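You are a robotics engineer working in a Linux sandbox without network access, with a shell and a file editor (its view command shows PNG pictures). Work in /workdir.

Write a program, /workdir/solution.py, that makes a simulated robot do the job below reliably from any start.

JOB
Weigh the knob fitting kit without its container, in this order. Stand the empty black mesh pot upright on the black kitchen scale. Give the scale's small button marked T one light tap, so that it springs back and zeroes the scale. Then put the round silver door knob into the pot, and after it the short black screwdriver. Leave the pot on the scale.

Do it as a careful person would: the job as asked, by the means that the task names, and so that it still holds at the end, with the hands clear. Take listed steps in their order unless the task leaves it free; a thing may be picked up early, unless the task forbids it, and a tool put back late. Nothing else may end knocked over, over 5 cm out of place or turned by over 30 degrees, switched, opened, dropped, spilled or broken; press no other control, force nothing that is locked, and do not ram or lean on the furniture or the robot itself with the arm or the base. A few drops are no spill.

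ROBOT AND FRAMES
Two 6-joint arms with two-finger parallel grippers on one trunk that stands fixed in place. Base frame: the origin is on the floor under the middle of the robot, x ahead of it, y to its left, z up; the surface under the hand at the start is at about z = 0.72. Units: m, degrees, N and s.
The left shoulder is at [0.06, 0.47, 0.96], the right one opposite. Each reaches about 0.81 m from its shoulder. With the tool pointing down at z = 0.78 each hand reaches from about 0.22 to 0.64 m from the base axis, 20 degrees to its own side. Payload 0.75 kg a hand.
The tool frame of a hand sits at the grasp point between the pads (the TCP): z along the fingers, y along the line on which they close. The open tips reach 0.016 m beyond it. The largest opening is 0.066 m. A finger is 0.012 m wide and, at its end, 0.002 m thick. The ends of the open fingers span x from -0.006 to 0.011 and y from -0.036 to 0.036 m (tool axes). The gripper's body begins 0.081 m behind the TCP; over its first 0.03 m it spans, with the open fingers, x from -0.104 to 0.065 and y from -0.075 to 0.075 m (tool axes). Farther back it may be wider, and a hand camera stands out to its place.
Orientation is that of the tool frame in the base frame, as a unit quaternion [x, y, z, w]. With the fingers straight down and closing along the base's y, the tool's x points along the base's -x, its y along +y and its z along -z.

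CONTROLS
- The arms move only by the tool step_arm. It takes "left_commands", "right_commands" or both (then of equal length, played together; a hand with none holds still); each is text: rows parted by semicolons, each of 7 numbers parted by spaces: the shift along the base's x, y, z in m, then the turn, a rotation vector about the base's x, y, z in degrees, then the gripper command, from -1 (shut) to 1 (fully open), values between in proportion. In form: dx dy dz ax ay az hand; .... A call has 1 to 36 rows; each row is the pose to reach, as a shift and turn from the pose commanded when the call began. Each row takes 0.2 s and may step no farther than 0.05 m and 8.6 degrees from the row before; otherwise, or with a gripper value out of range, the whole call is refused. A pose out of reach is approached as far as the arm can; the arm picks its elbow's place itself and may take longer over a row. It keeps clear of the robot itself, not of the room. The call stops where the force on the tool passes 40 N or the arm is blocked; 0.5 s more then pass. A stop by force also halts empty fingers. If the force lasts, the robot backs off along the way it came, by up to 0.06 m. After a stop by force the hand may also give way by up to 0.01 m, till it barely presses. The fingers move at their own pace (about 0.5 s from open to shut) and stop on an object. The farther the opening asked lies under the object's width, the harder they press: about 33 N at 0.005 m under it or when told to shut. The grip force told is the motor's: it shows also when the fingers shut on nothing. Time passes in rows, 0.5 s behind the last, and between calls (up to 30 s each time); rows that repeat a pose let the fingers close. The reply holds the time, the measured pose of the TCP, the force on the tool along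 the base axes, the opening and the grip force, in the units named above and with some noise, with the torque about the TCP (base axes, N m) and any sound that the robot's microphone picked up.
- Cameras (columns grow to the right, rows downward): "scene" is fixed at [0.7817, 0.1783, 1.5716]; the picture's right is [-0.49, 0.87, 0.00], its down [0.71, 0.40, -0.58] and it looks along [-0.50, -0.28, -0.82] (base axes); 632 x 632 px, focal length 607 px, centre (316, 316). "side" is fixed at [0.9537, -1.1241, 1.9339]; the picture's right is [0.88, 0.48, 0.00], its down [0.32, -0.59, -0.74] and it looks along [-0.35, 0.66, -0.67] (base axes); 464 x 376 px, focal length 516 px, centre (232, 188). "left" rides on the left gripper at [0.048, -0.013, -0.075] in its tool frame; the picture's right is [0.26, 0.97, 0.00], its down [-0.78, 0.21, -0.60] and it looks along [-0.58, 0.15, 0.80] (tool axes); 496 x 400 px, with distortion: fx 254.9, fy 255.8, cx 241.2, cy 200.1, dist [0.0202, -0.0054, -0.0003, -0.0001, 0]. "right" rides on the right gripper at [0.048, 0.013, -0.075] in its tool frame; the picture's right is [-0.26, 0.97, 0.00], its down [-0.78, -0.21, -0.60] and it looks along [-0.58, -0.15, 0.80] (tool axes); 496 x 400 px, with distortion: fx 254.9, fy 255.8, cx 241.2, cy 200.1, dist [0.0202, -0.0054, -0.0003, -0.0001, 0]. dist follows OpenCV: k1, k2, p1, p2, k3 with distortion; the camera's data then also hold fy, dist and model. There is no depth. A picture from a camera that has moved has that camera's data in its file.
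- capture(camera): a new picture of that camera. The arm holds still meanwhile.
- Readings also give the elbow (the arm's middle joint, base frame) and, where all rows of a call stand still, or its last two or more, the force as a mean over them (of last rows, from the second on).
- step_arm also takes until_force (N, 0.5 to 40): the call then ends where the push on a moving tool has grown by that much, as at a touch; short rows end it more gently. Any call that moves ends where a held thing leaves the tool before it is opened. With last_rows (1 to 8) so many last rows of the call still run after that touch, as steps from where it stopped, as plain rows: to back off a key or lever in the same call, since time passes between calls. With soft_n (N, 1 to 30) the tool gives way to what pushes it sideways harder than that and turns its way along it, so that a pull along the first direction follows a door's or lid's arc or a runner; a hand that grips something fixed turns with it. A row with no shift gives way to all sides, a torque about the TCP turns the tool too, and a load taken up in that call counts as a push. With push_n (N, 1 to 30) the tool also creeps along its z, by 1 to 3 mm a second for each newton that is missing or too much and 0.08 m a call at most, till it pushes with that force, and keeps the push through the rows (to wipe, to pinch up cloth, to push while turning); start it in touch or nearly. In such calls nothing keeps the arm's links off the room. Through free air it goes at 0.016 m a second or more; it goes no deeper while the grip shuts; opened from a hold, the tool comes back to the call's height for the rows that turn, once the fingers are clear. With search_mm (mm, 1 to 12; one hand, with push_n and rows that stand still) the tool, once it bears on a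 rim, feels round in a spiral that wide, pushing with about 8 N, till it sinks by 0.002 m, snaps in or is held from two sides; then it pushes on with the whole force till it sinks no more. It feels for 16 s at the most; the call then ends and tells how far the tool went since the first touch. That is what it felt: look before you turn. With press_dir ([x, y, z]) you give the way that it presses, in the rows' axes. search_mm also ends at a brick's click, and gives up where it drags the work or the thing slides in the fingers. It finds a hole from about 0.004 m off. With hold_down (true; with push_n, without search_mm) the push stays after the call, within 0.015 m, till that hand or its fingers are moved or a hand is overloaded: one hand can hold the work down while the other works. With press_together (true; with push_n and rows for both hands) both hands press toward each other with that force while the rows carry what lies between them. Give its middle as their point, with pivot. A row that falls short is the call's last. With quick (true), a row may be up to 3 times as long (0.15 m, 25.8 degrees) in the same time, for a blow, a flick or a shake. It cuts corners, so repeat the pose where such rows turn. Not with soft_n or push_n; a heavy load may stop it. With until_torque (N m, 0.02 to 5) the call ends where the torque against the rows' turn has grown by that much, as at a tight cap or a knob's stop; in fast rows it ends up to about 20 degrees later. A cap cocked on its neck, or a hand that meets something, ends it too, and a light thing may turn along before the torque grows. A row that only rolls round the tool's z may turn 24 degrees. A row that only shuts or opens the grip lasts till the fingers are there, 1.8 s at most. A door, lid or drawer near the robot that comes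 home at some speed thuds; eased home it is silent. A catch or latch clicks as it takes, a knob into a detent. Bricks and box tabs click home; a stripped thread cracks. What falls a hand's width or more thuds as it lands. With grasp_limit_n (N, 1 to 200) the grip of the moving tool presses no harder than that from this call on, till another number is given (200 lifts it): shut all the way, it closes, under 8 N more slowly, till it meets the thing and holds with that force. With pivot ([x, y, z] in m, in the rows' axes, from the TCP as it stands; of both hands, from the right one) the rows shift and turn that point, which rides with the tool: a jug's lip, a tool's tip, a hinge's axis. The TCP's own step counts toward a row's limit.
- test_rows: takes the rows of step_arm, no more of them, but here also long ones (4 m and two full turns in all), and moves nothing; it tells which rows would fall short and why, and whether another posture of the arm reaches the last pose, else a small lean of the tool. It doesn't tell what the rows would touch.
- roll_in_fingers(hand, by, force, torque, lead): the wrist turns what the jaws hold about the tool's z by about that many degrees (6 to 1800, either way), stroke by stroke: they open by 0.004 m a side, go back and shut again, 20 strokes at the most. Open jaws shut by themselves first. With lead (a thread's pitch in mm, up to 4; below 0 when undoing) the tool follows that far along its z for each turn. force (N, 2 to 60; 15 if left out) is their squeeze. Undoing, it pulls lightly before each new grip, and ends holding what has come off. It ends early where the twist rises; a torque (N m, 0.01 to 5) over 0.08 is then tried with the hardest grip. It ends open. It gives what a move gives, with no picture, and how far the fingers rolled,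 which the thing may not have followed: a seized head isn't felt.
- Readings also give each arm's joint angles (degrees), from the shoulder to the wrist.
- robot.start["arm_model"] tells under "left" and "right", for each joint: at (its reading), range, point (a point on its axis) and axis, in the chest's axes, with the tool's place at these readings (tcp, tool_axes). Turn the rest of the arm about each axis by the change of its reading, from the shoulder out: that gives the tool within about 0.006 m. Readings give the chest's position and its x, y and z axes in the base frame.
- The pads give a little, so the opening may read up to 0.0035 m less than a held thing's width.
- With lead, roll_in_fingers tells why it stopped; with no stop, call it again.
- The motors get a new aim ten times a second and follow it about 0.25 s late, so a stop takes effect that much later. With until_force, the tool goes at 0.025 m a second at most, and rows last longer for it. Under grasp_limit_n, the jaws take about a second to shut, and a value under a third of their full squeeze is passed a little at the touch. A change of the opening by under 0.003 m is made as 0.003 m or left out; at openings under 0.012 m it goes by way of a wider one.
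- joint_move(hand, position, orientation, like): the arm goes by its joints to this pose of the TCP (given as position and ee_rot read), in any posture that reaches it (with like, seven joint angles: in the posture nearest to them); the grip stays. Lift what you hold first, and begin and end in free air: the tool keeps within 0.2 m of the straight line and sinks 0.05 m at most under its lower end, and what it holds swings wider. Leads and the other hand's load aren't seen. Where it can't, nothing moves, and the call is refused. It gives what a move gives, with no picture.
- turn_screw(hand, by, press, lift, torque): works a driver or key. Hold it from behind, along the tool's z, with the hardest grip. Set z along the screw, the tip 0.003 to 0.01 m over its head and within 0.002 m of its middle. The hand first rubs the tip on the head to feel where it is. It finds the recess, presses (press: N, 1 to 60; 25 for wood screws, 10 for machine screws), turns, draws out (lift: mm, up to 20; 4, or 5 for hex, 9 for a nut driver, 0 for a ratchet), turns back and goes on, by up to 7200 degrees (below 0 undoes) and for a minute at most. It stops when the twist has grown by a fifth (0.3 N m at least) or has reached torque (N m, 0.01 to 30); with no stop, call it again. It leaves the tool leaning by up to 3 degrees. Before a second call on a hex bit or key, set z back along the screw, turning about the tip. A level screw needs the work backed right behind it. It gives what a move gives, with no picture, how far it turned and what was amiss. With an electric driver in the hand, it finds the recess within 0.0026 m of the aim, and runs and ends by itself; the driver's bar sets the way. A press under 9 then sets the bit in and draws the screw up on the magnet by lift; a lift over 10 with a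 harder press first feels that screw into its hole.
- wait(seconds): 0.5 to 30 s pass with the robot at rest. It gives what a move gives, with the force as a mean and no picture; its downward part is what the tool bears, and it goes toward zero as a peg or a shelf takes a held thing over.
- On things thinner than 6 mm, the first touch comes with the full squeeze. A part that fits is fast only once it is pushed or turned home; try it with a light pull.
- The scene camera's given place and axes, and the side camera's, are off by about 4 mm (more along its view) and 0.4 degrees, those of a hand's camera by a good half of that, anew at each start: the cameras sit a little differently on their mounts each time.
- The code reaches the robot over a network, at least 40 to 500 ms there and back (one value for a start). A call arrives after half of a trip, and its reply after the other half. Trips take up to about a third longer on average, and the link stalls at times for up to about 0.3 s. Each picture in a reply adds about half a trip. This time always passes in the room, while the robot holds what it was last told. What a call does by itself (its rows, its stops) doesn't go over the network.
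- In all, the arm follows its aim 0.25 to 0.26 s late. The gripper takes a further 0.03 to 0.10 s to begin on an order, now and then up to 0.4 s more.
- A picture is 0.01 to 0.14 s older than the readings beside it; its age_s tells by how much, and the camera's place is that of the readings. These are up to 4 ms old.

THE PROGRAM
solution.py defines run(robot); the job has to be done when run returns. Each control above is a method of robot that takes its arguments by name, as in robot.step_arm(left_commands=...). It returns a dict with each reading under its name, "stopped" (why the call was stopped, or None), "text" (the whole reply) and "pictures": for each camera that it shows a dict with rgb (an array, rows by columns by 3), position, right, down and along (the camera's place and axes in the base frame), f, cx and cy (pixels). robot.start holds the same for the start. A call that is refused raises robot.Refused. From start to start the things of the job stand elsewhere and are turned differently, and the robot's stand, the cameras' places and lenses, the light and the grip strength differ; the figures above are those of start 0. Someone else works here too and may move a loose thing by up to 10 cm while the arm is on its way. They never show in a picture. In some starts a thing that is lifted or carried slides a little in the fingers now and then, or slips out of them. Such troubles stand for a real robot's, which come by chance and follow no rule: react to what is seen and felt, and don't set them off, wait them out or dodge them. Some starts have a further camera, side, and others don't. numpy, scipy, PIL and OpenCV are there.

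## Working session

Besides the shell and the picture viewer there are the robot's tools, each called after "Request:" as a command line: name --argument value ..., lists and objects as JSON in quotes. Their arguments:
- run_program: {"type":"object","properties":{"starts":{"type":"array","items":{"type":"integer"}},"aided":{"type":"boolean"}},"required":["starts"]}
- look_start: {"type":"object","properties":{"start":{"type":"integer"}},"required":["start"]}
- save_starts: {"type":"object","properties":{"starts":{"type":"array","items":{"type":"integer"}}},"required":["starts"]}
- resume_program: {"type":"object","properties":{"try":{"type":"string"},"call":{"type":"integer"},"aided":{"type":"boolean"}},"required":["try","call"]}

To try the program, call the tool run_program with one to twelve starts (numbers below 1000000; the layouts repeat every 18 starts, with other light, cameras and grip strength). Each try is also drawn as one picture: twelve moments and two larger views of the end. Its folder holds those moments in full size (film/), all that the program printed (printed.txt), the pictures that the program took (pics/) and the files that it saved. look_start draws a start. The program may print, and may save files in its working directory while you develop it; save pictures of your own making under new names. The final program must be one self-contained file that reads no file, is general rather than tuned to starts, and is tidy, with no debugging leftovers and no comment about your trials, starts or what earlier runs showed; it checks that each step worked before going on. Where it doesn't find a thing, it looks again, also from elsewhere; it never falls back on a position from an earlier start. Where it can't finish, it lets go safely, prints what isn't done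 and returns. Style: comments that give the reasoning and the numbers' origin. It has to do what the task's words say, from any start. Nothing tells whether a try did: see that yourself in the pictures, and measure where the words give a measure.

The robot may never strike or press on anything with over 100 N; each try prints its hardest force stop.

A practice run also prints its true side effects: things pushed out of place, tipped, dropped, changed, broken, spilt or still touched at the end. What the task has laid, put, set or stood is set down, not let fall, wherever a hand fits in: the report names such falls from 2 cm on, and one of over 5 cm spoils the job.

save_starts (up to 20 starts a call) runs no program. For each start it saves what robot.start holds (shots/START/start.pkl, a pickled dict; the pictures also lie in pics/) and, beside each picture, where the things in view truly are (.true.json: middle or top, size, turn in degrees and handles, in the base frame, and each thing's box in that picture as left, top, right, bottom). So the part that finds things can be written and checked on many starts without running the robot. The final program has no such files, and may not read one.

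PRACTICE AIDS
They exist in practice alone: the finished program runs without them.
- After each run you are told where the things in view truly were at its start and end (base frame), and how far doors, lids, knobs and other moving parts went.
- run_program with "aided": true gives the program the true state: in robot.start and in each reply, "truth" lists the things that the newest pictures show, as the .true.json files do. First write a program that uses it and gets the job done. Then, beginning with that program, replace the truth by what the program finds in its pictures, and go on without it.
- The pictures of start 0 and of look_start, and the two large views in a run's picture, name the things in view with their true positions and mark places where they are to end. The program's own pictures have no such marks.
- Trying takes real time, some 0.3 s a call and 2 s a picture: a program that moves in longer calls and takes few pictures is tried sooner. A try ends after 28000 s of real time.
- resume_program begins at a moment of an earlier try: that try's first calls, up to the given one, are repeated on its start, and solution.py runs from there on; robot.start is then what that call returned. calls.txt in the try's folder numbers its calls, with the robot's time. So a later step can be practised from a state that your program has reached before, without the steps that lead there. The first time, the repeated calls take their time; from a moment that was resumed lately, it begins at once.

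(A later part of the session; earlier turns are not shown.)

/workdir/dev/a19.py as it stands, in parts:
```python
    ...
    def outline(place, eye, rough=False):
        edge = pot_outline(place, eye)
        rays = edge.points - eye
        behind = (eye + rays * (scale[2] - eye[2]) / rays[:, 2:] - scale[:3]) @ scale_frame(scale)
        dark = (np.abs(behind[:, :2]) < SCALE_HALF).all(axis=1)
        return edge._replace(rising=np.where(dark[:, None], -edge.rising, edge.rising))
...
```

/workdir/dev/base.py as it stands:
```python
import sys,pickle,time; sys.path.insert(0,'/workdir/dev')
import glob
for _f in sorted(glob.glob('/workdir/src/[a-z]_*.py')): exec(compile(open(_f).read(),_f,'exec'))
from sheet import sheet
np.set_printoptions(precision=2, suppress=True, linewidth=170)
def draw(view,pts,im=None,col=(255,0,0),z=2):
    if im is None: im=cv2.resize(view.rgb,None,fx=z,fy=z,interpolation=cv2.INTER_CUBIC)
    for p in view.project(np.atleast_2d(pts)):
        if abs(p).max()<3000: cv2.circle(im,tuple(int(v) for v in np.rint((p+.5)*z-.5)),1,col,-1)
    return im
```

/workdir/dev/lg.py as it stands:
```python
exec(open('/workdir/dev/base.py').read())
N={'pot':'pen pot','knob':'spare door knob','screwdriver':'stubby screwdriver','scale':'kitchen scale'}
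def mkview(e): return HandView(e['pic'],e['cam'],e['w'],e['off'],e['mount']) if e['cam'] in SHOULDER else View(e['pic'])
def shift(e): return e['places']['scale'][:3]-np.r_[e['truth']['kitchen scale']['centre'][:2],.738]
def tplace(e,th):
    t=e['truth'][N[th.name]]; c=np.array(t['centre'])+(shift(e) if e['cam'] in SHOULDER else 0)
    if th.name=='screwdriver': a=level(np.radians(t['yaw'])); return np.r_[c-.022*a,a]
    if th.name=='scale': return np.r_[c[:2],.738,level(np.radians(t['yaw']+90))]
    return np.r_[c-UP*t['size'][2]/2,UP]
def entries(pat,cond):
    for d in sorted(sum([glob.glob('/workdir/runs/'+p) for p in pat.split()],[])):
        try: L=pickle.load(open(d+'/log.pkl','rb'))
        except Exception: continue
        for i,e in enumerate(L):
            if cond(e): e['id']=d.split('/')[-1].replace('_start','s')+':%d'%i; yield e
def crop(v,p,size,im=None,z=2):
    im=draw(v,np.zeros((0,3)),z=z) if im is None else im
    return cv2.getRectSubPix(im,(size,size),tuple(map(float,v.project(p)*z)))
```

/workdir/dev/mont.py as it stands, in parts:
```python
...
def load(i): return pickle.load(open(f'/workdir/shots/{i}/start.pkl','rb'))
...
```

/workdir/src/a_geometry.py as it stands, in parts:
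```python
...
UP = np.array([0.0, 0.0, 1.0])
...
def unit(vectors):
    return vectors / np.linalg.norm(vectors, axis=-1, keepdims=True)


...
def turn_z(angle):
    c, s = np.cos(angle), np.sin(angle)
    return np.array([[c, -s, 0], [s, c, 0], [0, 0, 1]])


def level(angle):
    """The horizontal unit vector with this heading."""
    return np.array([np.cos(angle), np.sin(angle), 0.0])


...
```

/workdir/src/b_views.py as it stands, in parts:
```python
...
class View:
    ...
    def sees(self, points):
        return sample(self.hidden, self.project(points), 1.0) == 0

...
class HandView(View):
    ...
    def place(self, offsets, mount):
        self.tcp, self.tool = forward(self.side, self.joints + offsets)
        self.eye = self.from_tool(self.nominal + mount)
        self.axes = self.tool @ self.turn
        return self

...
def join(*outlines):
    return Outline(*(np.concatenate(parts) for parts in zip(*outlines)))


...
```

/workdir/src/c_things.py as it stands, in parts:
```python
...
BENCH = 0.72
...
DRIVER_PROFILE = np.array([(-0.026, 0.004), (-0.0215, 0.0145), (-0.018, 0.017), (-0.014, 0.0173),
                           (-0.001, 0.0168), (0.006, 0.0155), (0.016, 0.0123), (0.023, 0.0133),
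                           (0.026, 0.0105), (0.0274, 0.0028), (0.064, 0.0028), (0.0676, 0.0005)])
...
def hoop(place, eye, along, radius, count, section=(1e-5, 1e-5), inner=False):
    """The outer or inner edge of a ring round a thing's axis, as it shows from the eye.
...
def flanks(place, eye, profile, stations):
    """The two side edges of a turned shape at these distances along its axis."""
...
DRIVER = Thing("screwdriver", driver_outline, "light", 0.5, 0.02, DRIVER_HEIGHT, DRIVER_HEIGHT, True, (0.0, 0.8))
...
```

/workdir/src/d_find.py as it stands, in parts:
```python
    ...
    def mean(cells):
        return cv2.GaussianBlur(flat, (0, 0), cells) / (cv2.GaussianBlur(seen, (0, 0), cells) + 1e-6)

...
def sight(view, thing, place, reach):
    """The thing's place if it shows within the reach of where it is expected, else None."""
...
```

View /workdir/dev/v.png

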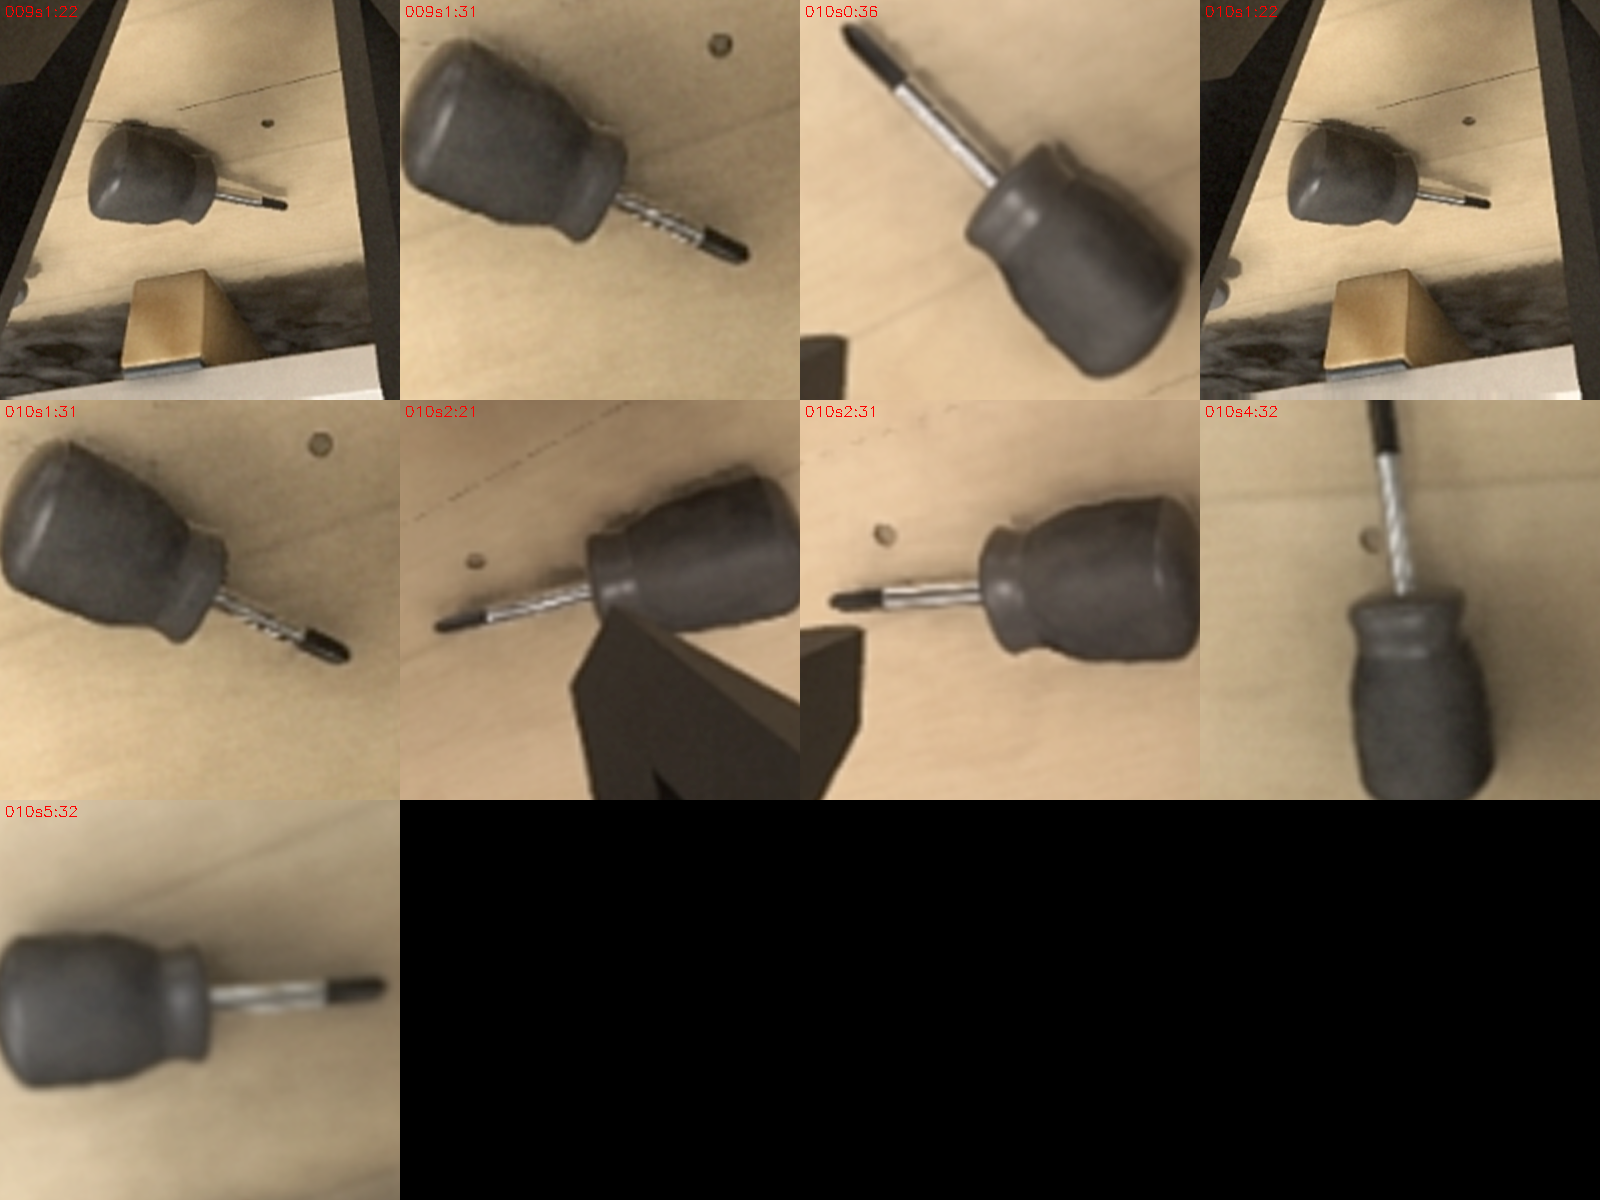

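```bash
cd /workdir && export OMP_NUM_THREADS=1 && cat > dev/a24.py <<'E'
exec(open('/workdir/dev/lg.py').read())
R=refine; last=[]
def refine(*a,**k): last.append(R(*a,**k)); return last[-1]
def S(v,th,p,r): last.clear(); sight(v,th,p,r); return max(last,key=lambda s:s.score)
def mk(stations):
    def o(place,eye,rough=False):
        axis = unit(place[3:])
        aslant = np.linalg.norm(np.cross(axis, unit(place[:3] - eye)))
        neck = flanks(place, eye, DRIVER_PROFILE, np.r_[0.010:0.020:0.003])
        parts = [flanks(place, eye, DRIVER_PROFILE, np.r_[np.r_[-0.016:0.009:0.003], stations]), neck._replace(shown=neck.shown & (aslant > 0.9))]
        for along, radius, rounding, way in ((-0.0178, 0.0095, 0.0078, -1), (0.023, 0.0092, 0.004, 1)):
            end = hoop(place, eye, along, radius, 24, (rounding, rounding))
            parts.append(end._replace(shown=way * (end.rising @ axis) > 0.1 * aslant))
        return join(*parts)
    return o
V=[]
for e in entries('010_* 009_* 008_*',lambda e:e['cam']=='left' and (e['tag'].startswith('close_in') or e['tag']=='sd') and 'places' in e):
    v=mkview(e); v.scale=e['places']['scale']; p=tplace(e,DRIVER); t=e['truth'][N['screwdriver']]
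    if t['tilt']>3 or np.linalg.norm(p[:3]-v.eye)>.33 or v.sees(DRIVER.outline(p,v.eye).points).mean()<.55: continue
    if e['id'].startswith('010s3') and int(e['id'].split(':')[1]) in range(38,50): continue
    v.images['both']=.5*(v.images['light']+v.images['warmth']); v.images['both2']=.35*v.images['light']+.65*v.images['warmth']
    V.append((e['id'],v,p))
print(len(V))
for ch,name,st in (('light','tip',np.r_[0.0545:0.0655:0.0005]),('both','tip',np.r_[0.0545:0.0655:0.001]),('both','all',np.r_[.032:.054:.003,0.0545:0.0655:0.001]),('both2','all',np.r_[.032:.054:.003,0.0545:0.0655:0.001]),('warmth','all',np.r_[.032:0.0655:0.002]),('warmth','tip',np.r_[0.0545:0.0655:0.001])):
    th=DRIVER._replace(channel=ch,outline=mk(st)); rng=np.random.default_rng(0); res={}
    for id,v,p in V:
        q=p+np.r_[.007*level(rng.uniform(0,7)),0,0,0]; q[3:]=turn_z(rng.uniform(-.15,.15))@q[3:]; s=S(v,th,q,.01)
        f=S(v,th,p+np.r_[.04*level(rng.uniform(0,7)),0,0,0],.01).score; d=(s.place-p)[:3]*1e3
        res.setdefault('near' if v.eye[2]<.93 else 'far',[]).append((s.score,f,d@p[3:],d@np.cross(UP,p[3:]),d[2],np.degrees(np.cross(p[3:],s.place[3:])[2])))
    for k,a in res.items(): a=np.array(a); print(ch,name,k,len(a),'score min %.2f med %.2f false max %.2f'%(a[:,0].min(),np.median(a[:,0]),a[:,1].max()),'mean',a[:,2:6].mean(0).round(1),'sd',a[:,2:6].std(0).round(1),'max',abs(a[:,2:6]).max(0).round(1))
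E
python3 dev/a24.py
```

```text
23
light tip near 11 score min 0.55 med 0.72 false max 0.43 mean [-0.6  0.3 -0.4 -0.2] sd [1.2 2.  2.1 3.6] max [ 2.7  5.6  3.5 10.6]
light tip far 12 score min 0.71 med 0.81 false max 0.25 mean [ 1.1 -0.8 -1.5 -1.7] sd [1.8 1.4 2.6 3.4] max [3.5 3.  5.2 5.4]
both tip near 11 score min 0.53 med 0.62 false max 0.25 mean [-0.9  0.2 -1.2  0.4] sd [1.2 1.2 1.6 4.4] max [ 3.   2.1  4.5 10.1]
both tip far 12 score min 0.61 med 0.68 false max 0.12 mean [ 0.4 -0.8 -2.4 -1.5] sd [2.2 1.  2.1 2.8] max [4.2 3.5 6.6 4.5]
both all near 11 score min 0.46 med 0.54 false max 0.30 mean [-0.6 -0.4 -0.9  0.5] sd [1.4 1.4 1.8 4.5] max [ 3.   3.2  3.4 10.1]
both all far 12 score min 0.58 med 0.61 false max 0.66 mean [ 0.5 -0.7 -2.7 -1.3] sd [2.  1.  1.9 2.8] max [4.  3.6 6.8 4.3]
both2 all near 11 score min 0.47 med 0.52 false max 0.27 mean [-1.  -0.4 -1.6  0.3] sd [1.3 1.5 1.6 4.1] max [3.2 3.1 4.7 9.2]
both2 all far 12 score min 0.54 med 0.61 false max 0.63 mean [ 0.2 -0.4 -3.2 -1.3] sd [2.6 1.  2.  2.6] max [4.6 2.6 5.9 4.5]
warmth all near 11 score min 0.34 med 0.55 false max 0.31 mean [-1.3 -0.2 -2.6  0.6] sd [1.1 1.3 1.3 4.5] max [ 3.5  2.3  4.  12.4]
warmth all far 12 score min 0.50 med 0.63 false max 0.20 mean [-2.4  0.1 -3.9 -1.8] sd [2.  1.  0.9 2.2] max [7.1 2.5 5.2 4.1]
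warmth tip near 11 score min 0.30 med 0.56 false max 0.40 mean [-2.6 -0.4 -2.1  1.1] sd [3.6 1.9 1.7 5.4] max [13.6  5.2  4.3 12.5]
warmth tip far 12 score min 0.36 med 0.54 false max 0.41 mean [-2.   0.1 -4.  -1.8] sd [3.1 0.8 0.5 2.1] max [7.5 1.6 5.3 5. ]
```

```bash
cd /workdir && export OMP_NUM_THREADS=1 && python3 - <<'E'
src=open('dev/a24.py').read().split("for ch,name,st in")[0]
exec(src)
th=DRIVER._replace(channel='both',outline=mk(np.r_[0.0545:0.0655:0.001]))
for id,v,p in V:
    s=S(v,th,p,.006); d=(s.place-p)[:3]*1e3; s2=R(v,th,s.place,.003,.003,.1); d2=(s2.place-p)[:3]*1e3
    ray=unit(p[:3]-v.eye)
    print(id,'near' if v.eye[2]<.93 else 'far ','yaw %4.0f'%np.degrees(np.arctan2(p[4],p[3])),'ray',np.array([ray@p[3:],ray@np.cross(UP,p[3:])]),'s%.2f'%s.score,np.array([d@p[3:],d@np.cross(UP,p[3:]),d[2],np.degrees(np.cross(p[3:],s.place[3:])[2])]).round(1),'| s%.2f'%s2.score,np.array([d2@p[3:],d2@np.cross(UP,p[3:]),d2[2],np.degrees(np.cross(p[3:],s2.place[3:])[2]),np.degrees(s2.place[5])]).round(1))
E
```

```text
23
009s1:22 near yaw   42 ray [ 0.25 -0.8 ] s0.54 [ 1.1 -2.4 -3.   9.7] | s0.59 [ 1.2 -2.8 -3.2  5.9 -2.6]
009s1:31 far  yaw   42 ray [ 0.1  -0.39] s0.71 [ 0.7 -1.7 -6.1  3.2] | s0.76 [ 1.8 -3.2 -9.5  2.  -3.4]
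009s1:32 near yaw   42 ray [-0.25  0.09] s0.71 [-1.1  0.   0.4 -1. ] | s0.70 [-1.   0.2 -0.8 -0.8 -2. ]
010s0:36 far  yaw -160 ray [-0.2   0.35] s0.66 [ 3.9  0.1 -3.3 -2.6] | s0.69 [ 3.8  0.2 -3.5 -2.  -1.8]
010s0:37 near yaw -160 ray [-0.19  0.12] s0.63 [ 0.6  1.2 -2.4 -2.1] | s0.63 [ 0.9  0.4  0.4 -1.3 -0.5]
010s1:22 near yaw   42 ray [ 0.25 -0.8 ] s0.54 [ 1.4 -2.  -2.9 10.1] | s0.57 [ 1.6 -2.1 -3.   8.3 -1.3]
010s1:31 far  yaw   42 ray [ 0.1  -0.38] s0.73 [ 0.6 -1.9 -6.3  3.5] | s0.73 [ 0.6 -2.2 -6.9  3.7  0.3]
010s1:32 near yaw   42 ray [-0.23  0.09] s0.69 [-0.7  0.6 -1.4 -0.8] | s0.70 [-0.2  0.4 -1.5 -0.6 -2.6]
010s2:21 far  yaw -100 ray [-0.14  0.6 ] s0.62 [ 2.8 -0.4 -3.2 -5.6] | s0.63 [ 2.5 -0.2 -3.5 -3.1 -3.1]
010s2:31 far  yaw -100 ray [0.16 0.38] s0.68 [-0.  -0.4 -1.7 -2.1] | s0.69 [-0.3 -0.8 -0.6 -1.8 -0.8]
010s2:32 near yaw -100 ray [-0.22  0.11] s0.66 [-0.8 -1.2  0.9 -0.6] | s0.65 [-0.8 -1.3  1.4 -0.6  0.7]
010s3:24 far  yaw -123 ray [-0.44  0.39] s0.67 [ 4.1 -0.3 -0.2 -4.5] | s0.68 [ 4.  -0.2 -0.4 -4.5  0. ]
010s3:34 far  yaw -123 ray [-0.07  0.4 ] s0.65 [-1.9 -0.1 -2.7 -3.4] | s0.65 [-1.8 -0.2 -2.6 -3.1 -0.9]
010s3:35 near yaw -123 ray [-0.19  0.12] s0.62 [-1.9  0.9 -0.3 -2.2] | s0.60 [-1.6  0.8 -0.1 -2.  -1.8]
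010s3:36 far  yaw -123 ray [-0.09  0.42] s0.65 [-1.8  0.  -3.1 -3.9] | s0.65 [-1.9 -0.  -3.  -4.3  1. ]
010s3:37 near yaw -123 ray [-0.2   0.14] s0.61 [-1.9  0.8  0.  -2. ] | s0.62 [-1.8  0.8 -0.  -1.9 -1.1]
010s3:55 far  yaw -123 ray [-0.08  0.42] s0.66 [-2.1  0.  -2.7 -3.9] | s0.66 [-2.1 -0.  -2.6 -4.1  0.4]
010s3:56 near yaw -123 ray [-0.18  0.13] s0.59 [-1.3  0.8 -1.3 -1.7] | s0.59 [-1.3  0.7 -0.6 -1.9 -1.2]
010s4:22 far  yaw -178 ray [-0.65 -0.04] s0.67 [ 1.8 -0.2  2.3  0.3] | s0.67 [ 1.9 -0.2  1.1  0.4  3.6]
010s4:32 far  yaw -178 ray [-0.4   0.14] s0.73 [ 2.  -0.1 -2.3 -1.4] | s0.74 [ 1.1  0.1 -3.9 -1.6  0.8]
010s4:33 near yaw -178 ray [-0.26  0.12] s0.60 [-2.9  0.3  0.8 -2.2] | s0.58 [-2.7  0.6 -0.7 -2.  -2.6]
010s5:32 far  yaw   72 ray [-0.14 -0.37] s0.68 [ 1.8 -3.6 -6.6  1.6] | s0.69 [ 1.  -4.4 -8.7  0.5 -3.1]
010s5:33 near yaw   72 ray [-0.17 -0.02] s0.69 [-0.5 -1.9  2.  -0.8] | s0.76 [-0.8 -2.   2.2 -1.4 -4.4]
```

```bash
cd /workdir && export OMP_NUM_THREADS=1 && python3 - <<'E'
src=open('dev/a24.py').read().split("for ch,name,st in")[0]
exec(src)
for ch in('both','light'):
  th=DRIVER._replace(channel=ch,outline=mk(np.r_[0.0545:0.0655:0.001]))
  for pitch in(-4,-6,-8):
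    for h in(.014,.016):
        a=[]
        for id,v,p in V:
            q=p.copy(); q[2]=BENCH+h; q[3:]=q[3:]*np.cos(np.radians(pitch))+UP*np.sin(np.radians(pitch))
            s=R(v,th,q,.005,.001); s=R(v,th,s.place,.002,.001); d=(s.place-q)[:3]*1e3
            a.append([s.score,d@p[3:],d@np.cross(UP,p[3:]),d[2],np.degrees(np.cross(p[3:],s.place[3:])[2])])
        a=np.array(a); print(ch,pitch,h,'min %.2f'%a[:,0].min(),'mean',a.mean(0),'sd',a.std(0))
E
```

```text
23
both -4 0.014 min 0.53 mean [ 0.64  0.03 -0.24  0.01 -0.6 ] sd [0.06 1.75 1.62 0.42 1.79]
both -4 0.016 min 0.56 mean [ 0.64 -0.19 -0.33  0.03 -0.5 ] sd [0.05 1.71 0.89 0.34 1.7 ]
both -6 0.014 min 0.51 mean [ 0.63 -0.01 -0.28  0.09 -0.56] sd [0.06 1.69 1.58 0.41 0.95]
both -6 0.016 min 0.54 mean [ 0.63  0.04 -0.38 -0.01 -0.46] sd [0.05 1.71 0.88 0.39 0.81]
both -8 0.014 min 0.48 mean [ 0.63  0.01 -0.29  0.06 -0.56] sd [0.08 1.79 1.58 0.46 1.06]
both -8 0.016 min 0.52 mean [ 0.63 -0.12 -0.34  0.   -0.45] sd [0.06 1.66 0.9  0.39 1.  ]
light -4 0.014 min 0.41 mean [ 0.69  0.49 -0.15  0.16 -0.77] sd [0.13 1.59 1.82 0.28 2.21]
light -4 0.016 min 0.50 mean [ 0.71  0.43 -0.28  0.18 -0.7 ] sd [0.1  1.56 1.07 0.43 2.05]
light -6 0.014 min 0.37 mean [ 0.68  0.47 -0.14  0.19 -0.72] sd [0.14 1.61 1.78 0.28 1.28]
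light -6 0.016 min 0.46 mean [ 0.7   0.38 -0.32  0.22 -0.64] sd [0.11 1.61 1.03 0.41 1.06]
light -8 0.014 min 0.34 mean [ 0.66  0.34 -0.09  0.21 -0.79] sd [0.15 1.78 1.73 0.25 1.01]
light -8 0.016 min 0.42 mean [ 0.68  0.3  -0.26  0.25 -0.69] sd [0.12 1.68 1.04 0.41 1.  ]
```

```bash
cd /workdir && for s in 2 5; do echo "== $s"; grep -n -A60 "search screwdriver" runs/010_start$s/o.txt | grep -v "pic \|search" | head -48 | cut -c1-210; cat runs/010_start$s/printed.txt; done; tail -5 runs/010_start5/calls.txt | cut -c1-200
```

```text
== 2
116- 84 120.7     follow l 10 rows miss [-1.7  0.3 -2.7] w65.5 travel 
118- 85 120.7     refine screwdriver s0.73 v0.76 [-1.7 -2.4 -0.1] a2 tilt0 
119- 85 120.7     plan lean 15 width 5.6 
120- 86 125.5     follow l 17 rows miss [-0.2  0.6  0.3] w25.5 travel 
122- 87 125.5     refine screwdriver s0.82 v0.83 [-0.5  0.6 -0.4] a1 tilt0 
123- 88 127.0     follow l 2 rows miss [-0.7  0.3  0.6] w25.5 take 
124- 89 128.2     follow l 3 rows miss [-0.1 -0.1 -0.3] w25.5 take 
125- 90 129.5     grip 0.0 -> 5.0 miss [-0.5  0.1 -1.2] 
126- 91 131.0     follow l 4 rows miss [-3.7  2.7 -9.1] w5.0 take 
127- 92 131.9     follow l 1 rows miss [-0.9  0.5 -2.7] w5.0 take 
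129- 93 131.9     refine screwdriver s0.36 v0.31 [-0.1  0.2 -0.6] a3 tilt8 
130- 93 131.9     plan_drop lean 45 fall 12 
131- 94 134.7 STOPPED travel stopped in row 5 (left hand): the held thing left the tool; the commanded pose is now the measured one
132- 94 134.7 SETBACK the left arm was stopped: stopped in row 5 (left hand): the held thing left the tool; the commanded pose is now the measured one
133- 96 137.1 SETBACK the screwdriver isn't in the hand
134- 97 138.2 STOPPED park stopped in row 3 (left hand): the force on the tool passed its limit at 40 N (the readings are from after the stop); the commanded pose is now the measured one
135- 97 138.2 SETBACK the left arm was stopped: stopped in row 3 (left hand): the force on the tool passed its limit at 40 N (the readings are from after the stop); the commanded pose is now the measured one
136-100 145.9     follow l 15 rows miss [-0.2  0.6  9.5] w0.0 park 
Not done: putting the screwdriver in (the left arm was stopped: stopped in row 3 (left hand): the force on the tool passed its limit at 40 N (the readings are from after the stop); the commanded pose is now the measured one).
== 5
121- 85 149.8     follow l 12 rows miss [ 1.4 -0.4  3.2] w65.6 travel 
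123- 86 149.8     refine screwdriver s0.84 v1.00 [ 3.   0.9 -4.3] a2 tilt0 
124- 86 149.8     plan lean 13 width 5.6 
125- 87 156.2     follow l 23 rows miss [-0.4  1.5 -2.6] w25.7 travel 
127- 88 156.2     refine screwdriver s0.86 v0.79 [ 1.4 -0.1 -4.7] a2 tilt0 
128- 89 158.3     follow l 2 rows miss [ 0.5  1.  -0.5] w25.7 take 
129- 90 159.8     follow l 3 rows miss [ 0.5  0.7 -0.8] w25.7 take 
130- 91 161.3     grip 0.0 -> 5.3 miss [ 1.2  0.4 -1.2] 
131- 92 163.1     follow l 4 rows miss [ -4.9   2.9 -14.9] w5.3 take 
132- 93 164.2     follow l 1 rows miss [-2.6  0.3 -6. ] w5.3 take 
134- 94 164.2     refine screwdriver s0.39 v0.26 [ 1.  -0.1  1.5] a3 tilt1 
135- 94 164.2     plan_drop lean 45 fall 14 
136- 95 171.9     follow l 30 rows miss [ 0.4 -0.1  4.3] w5.3 travel 
137- 96 173.1     follow l 1 rows miss [ 0.3 -0.3  1.3] w5.3 travel 
139- 97 173.1     refine pot s0.03 v0.26 [  5.8 -15.9   0.2] a0 tilt0 
141- 98 173.1     refine screwdriver s0.36 v0.25 [  0.9  -3.4 -15.5] a56 tilt53 
142- 99 177.1     follow l 8 rows miss [-0.6 -0.1  0.2] w5.3 put_in 
143-100 178.6     follow l 3 rows miss [ 1.8 -0.5  2.6] w5.3 put_in 
144-101 180.0     follow l 1 rows miss [ 0.6 -1.1  0.4] w5.3 put_in 
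146-103 182.4     grip 10.3 -> 10.4 miss [ 1.1 -0.   0.2] 
148-105 185.7     follow l 9 rows miss [ 0.9  1.3 -2.9] w10.4 put_in 
149-106 189.0     follow l 12 rows miss [0.2 0.5 0. ] w66.0 travel 
151-107 189.0     refine scale s0.88 v0.94 [ 0.2 -0.3  0.1] a0 tilt0 
152-107 189.0     refine pot s0.08 v1.00 [ 0.9 -0.1 -0.3] a0 tilt0 
153-107 189.0     same_reading False 
154-108 193.6     follow l 14 rows miss [-1.4 -1.6  8.3] w66.0 park 
104 182.8 s capture
105 185.7 s step_arm
106 189.0 s step_arm
107 189.5 s capture
108 193.6 s step_arm
```

```bash
cd /workdir && grep -l "left the tool" runs/*/o.txt; grep -h -B8 -A12 "left the tool" runs/009*/o.txt runs/010_start[0134]/o.txt | grep -v "pic \|search" | cut -c1-170 | head -40; grep -c . runs/010_start*/printed.txt; python3 - <<'E'
import pickle,sys
for r in('010_start2','010_start4','010_start0','009_start1'):
    L=pickle.load(open('/workdir/runs/'+r+'/log.pkl','rb')); print(r,L[-1]['tag'],L[-1]['truth']['stubby screwdriver'])
E
```

```text
runs/009_start1/o.txt
runs/010_start2/o.txt
 88 136.4     follow l 2 rows miss [-0.9  1.4 -0. ] w26.0 take 
 89 137.8     follow l 3 rows miss [ 0.3 -0.2 -0. ] w26.0 take 
 90 139.2     grip 0.0 -> 5.1 miss [ 1.2 -0.7 -0. ] 
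 91 140.9     follow l 4 rows miss [-3.8  2.7 -8.9] w5.1 take 
 92 141.8     follow l 1 rows miss [-3.2  1.1 -2.1] w5.1 take 
 93 141.8     refine screwdriver s0.34 v0.29 [-2.   0.8 -2.5] a3 tilt2 
 93 141.8     plan_drop lean 45 fall 12 
 94 144.6 STOPPED travel<put_in stopped in row 5 (left hand): the held thing left the tool; the commanded pose is now the measured one
 94 144.6 SETBACK the left arm was stopped: stopped in row 5 (left hand): the held thing left the tool; the commanded pose is now the measured one
 97 150.4     follow l 12 rows miss [ 1.1 -1.4  7.1] w0.0 park 
runs/010_start0/printed.txt:0
runs/010_start1/printed.txt:0
runs/010_start2/printed.txt:1
runs/010_start3/printed.txt:0
runs/010_start4/printed.txt:0
runs/010_start5/printed.txt:0
010_start2 measure_load<take<put_in<attempt {'name': 'stubby screwdriver', 'centre': [0.497, 0.168, 0.776], 'size': [0.095, 0.036, 0.033], 'yaw': -102.0, 'tilt': 8, 'foot_top_z': [0.755, 0.798], 'handles': [[0.502, 0.194, 0.778]]}
010_start4 inspect<put_in<attempt {'name': 'stubby screwdriver', 'centre': [0.497, 0.01, 0.786], 'size': [0.095, 0.036, 0.033], 'yaw': -83.0, 'tilt': 59, 'foot_top_z': [0.734, 0.838], 'handles': [[0.495, 0.025, 0.764]]}
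010_start0 inspect<put_in<attempt {'name': 'stubby screwdriver', 'centre': [0.455, -0.079, 0.786], 'size': [0.095, 0.036, 0.033], 'yaw': -94.0, 'tilt': 55, 'foot_top_z': [0.737, 0.835], 'handles': [[0.456, -0.064, 0.764]]}
009_start1 measure_load<take<put_in {'name': 'stubby screwdriver', 'centre': [0.493, 0.203, 0.774], 'size': [0.095, 0.036, 0.033], 'yaw': 40.0, 'tilt': 2, 'foot_top_z': [0.757, 0.792], 'handles': [[0.473, 0.186, 0.774]]}
```

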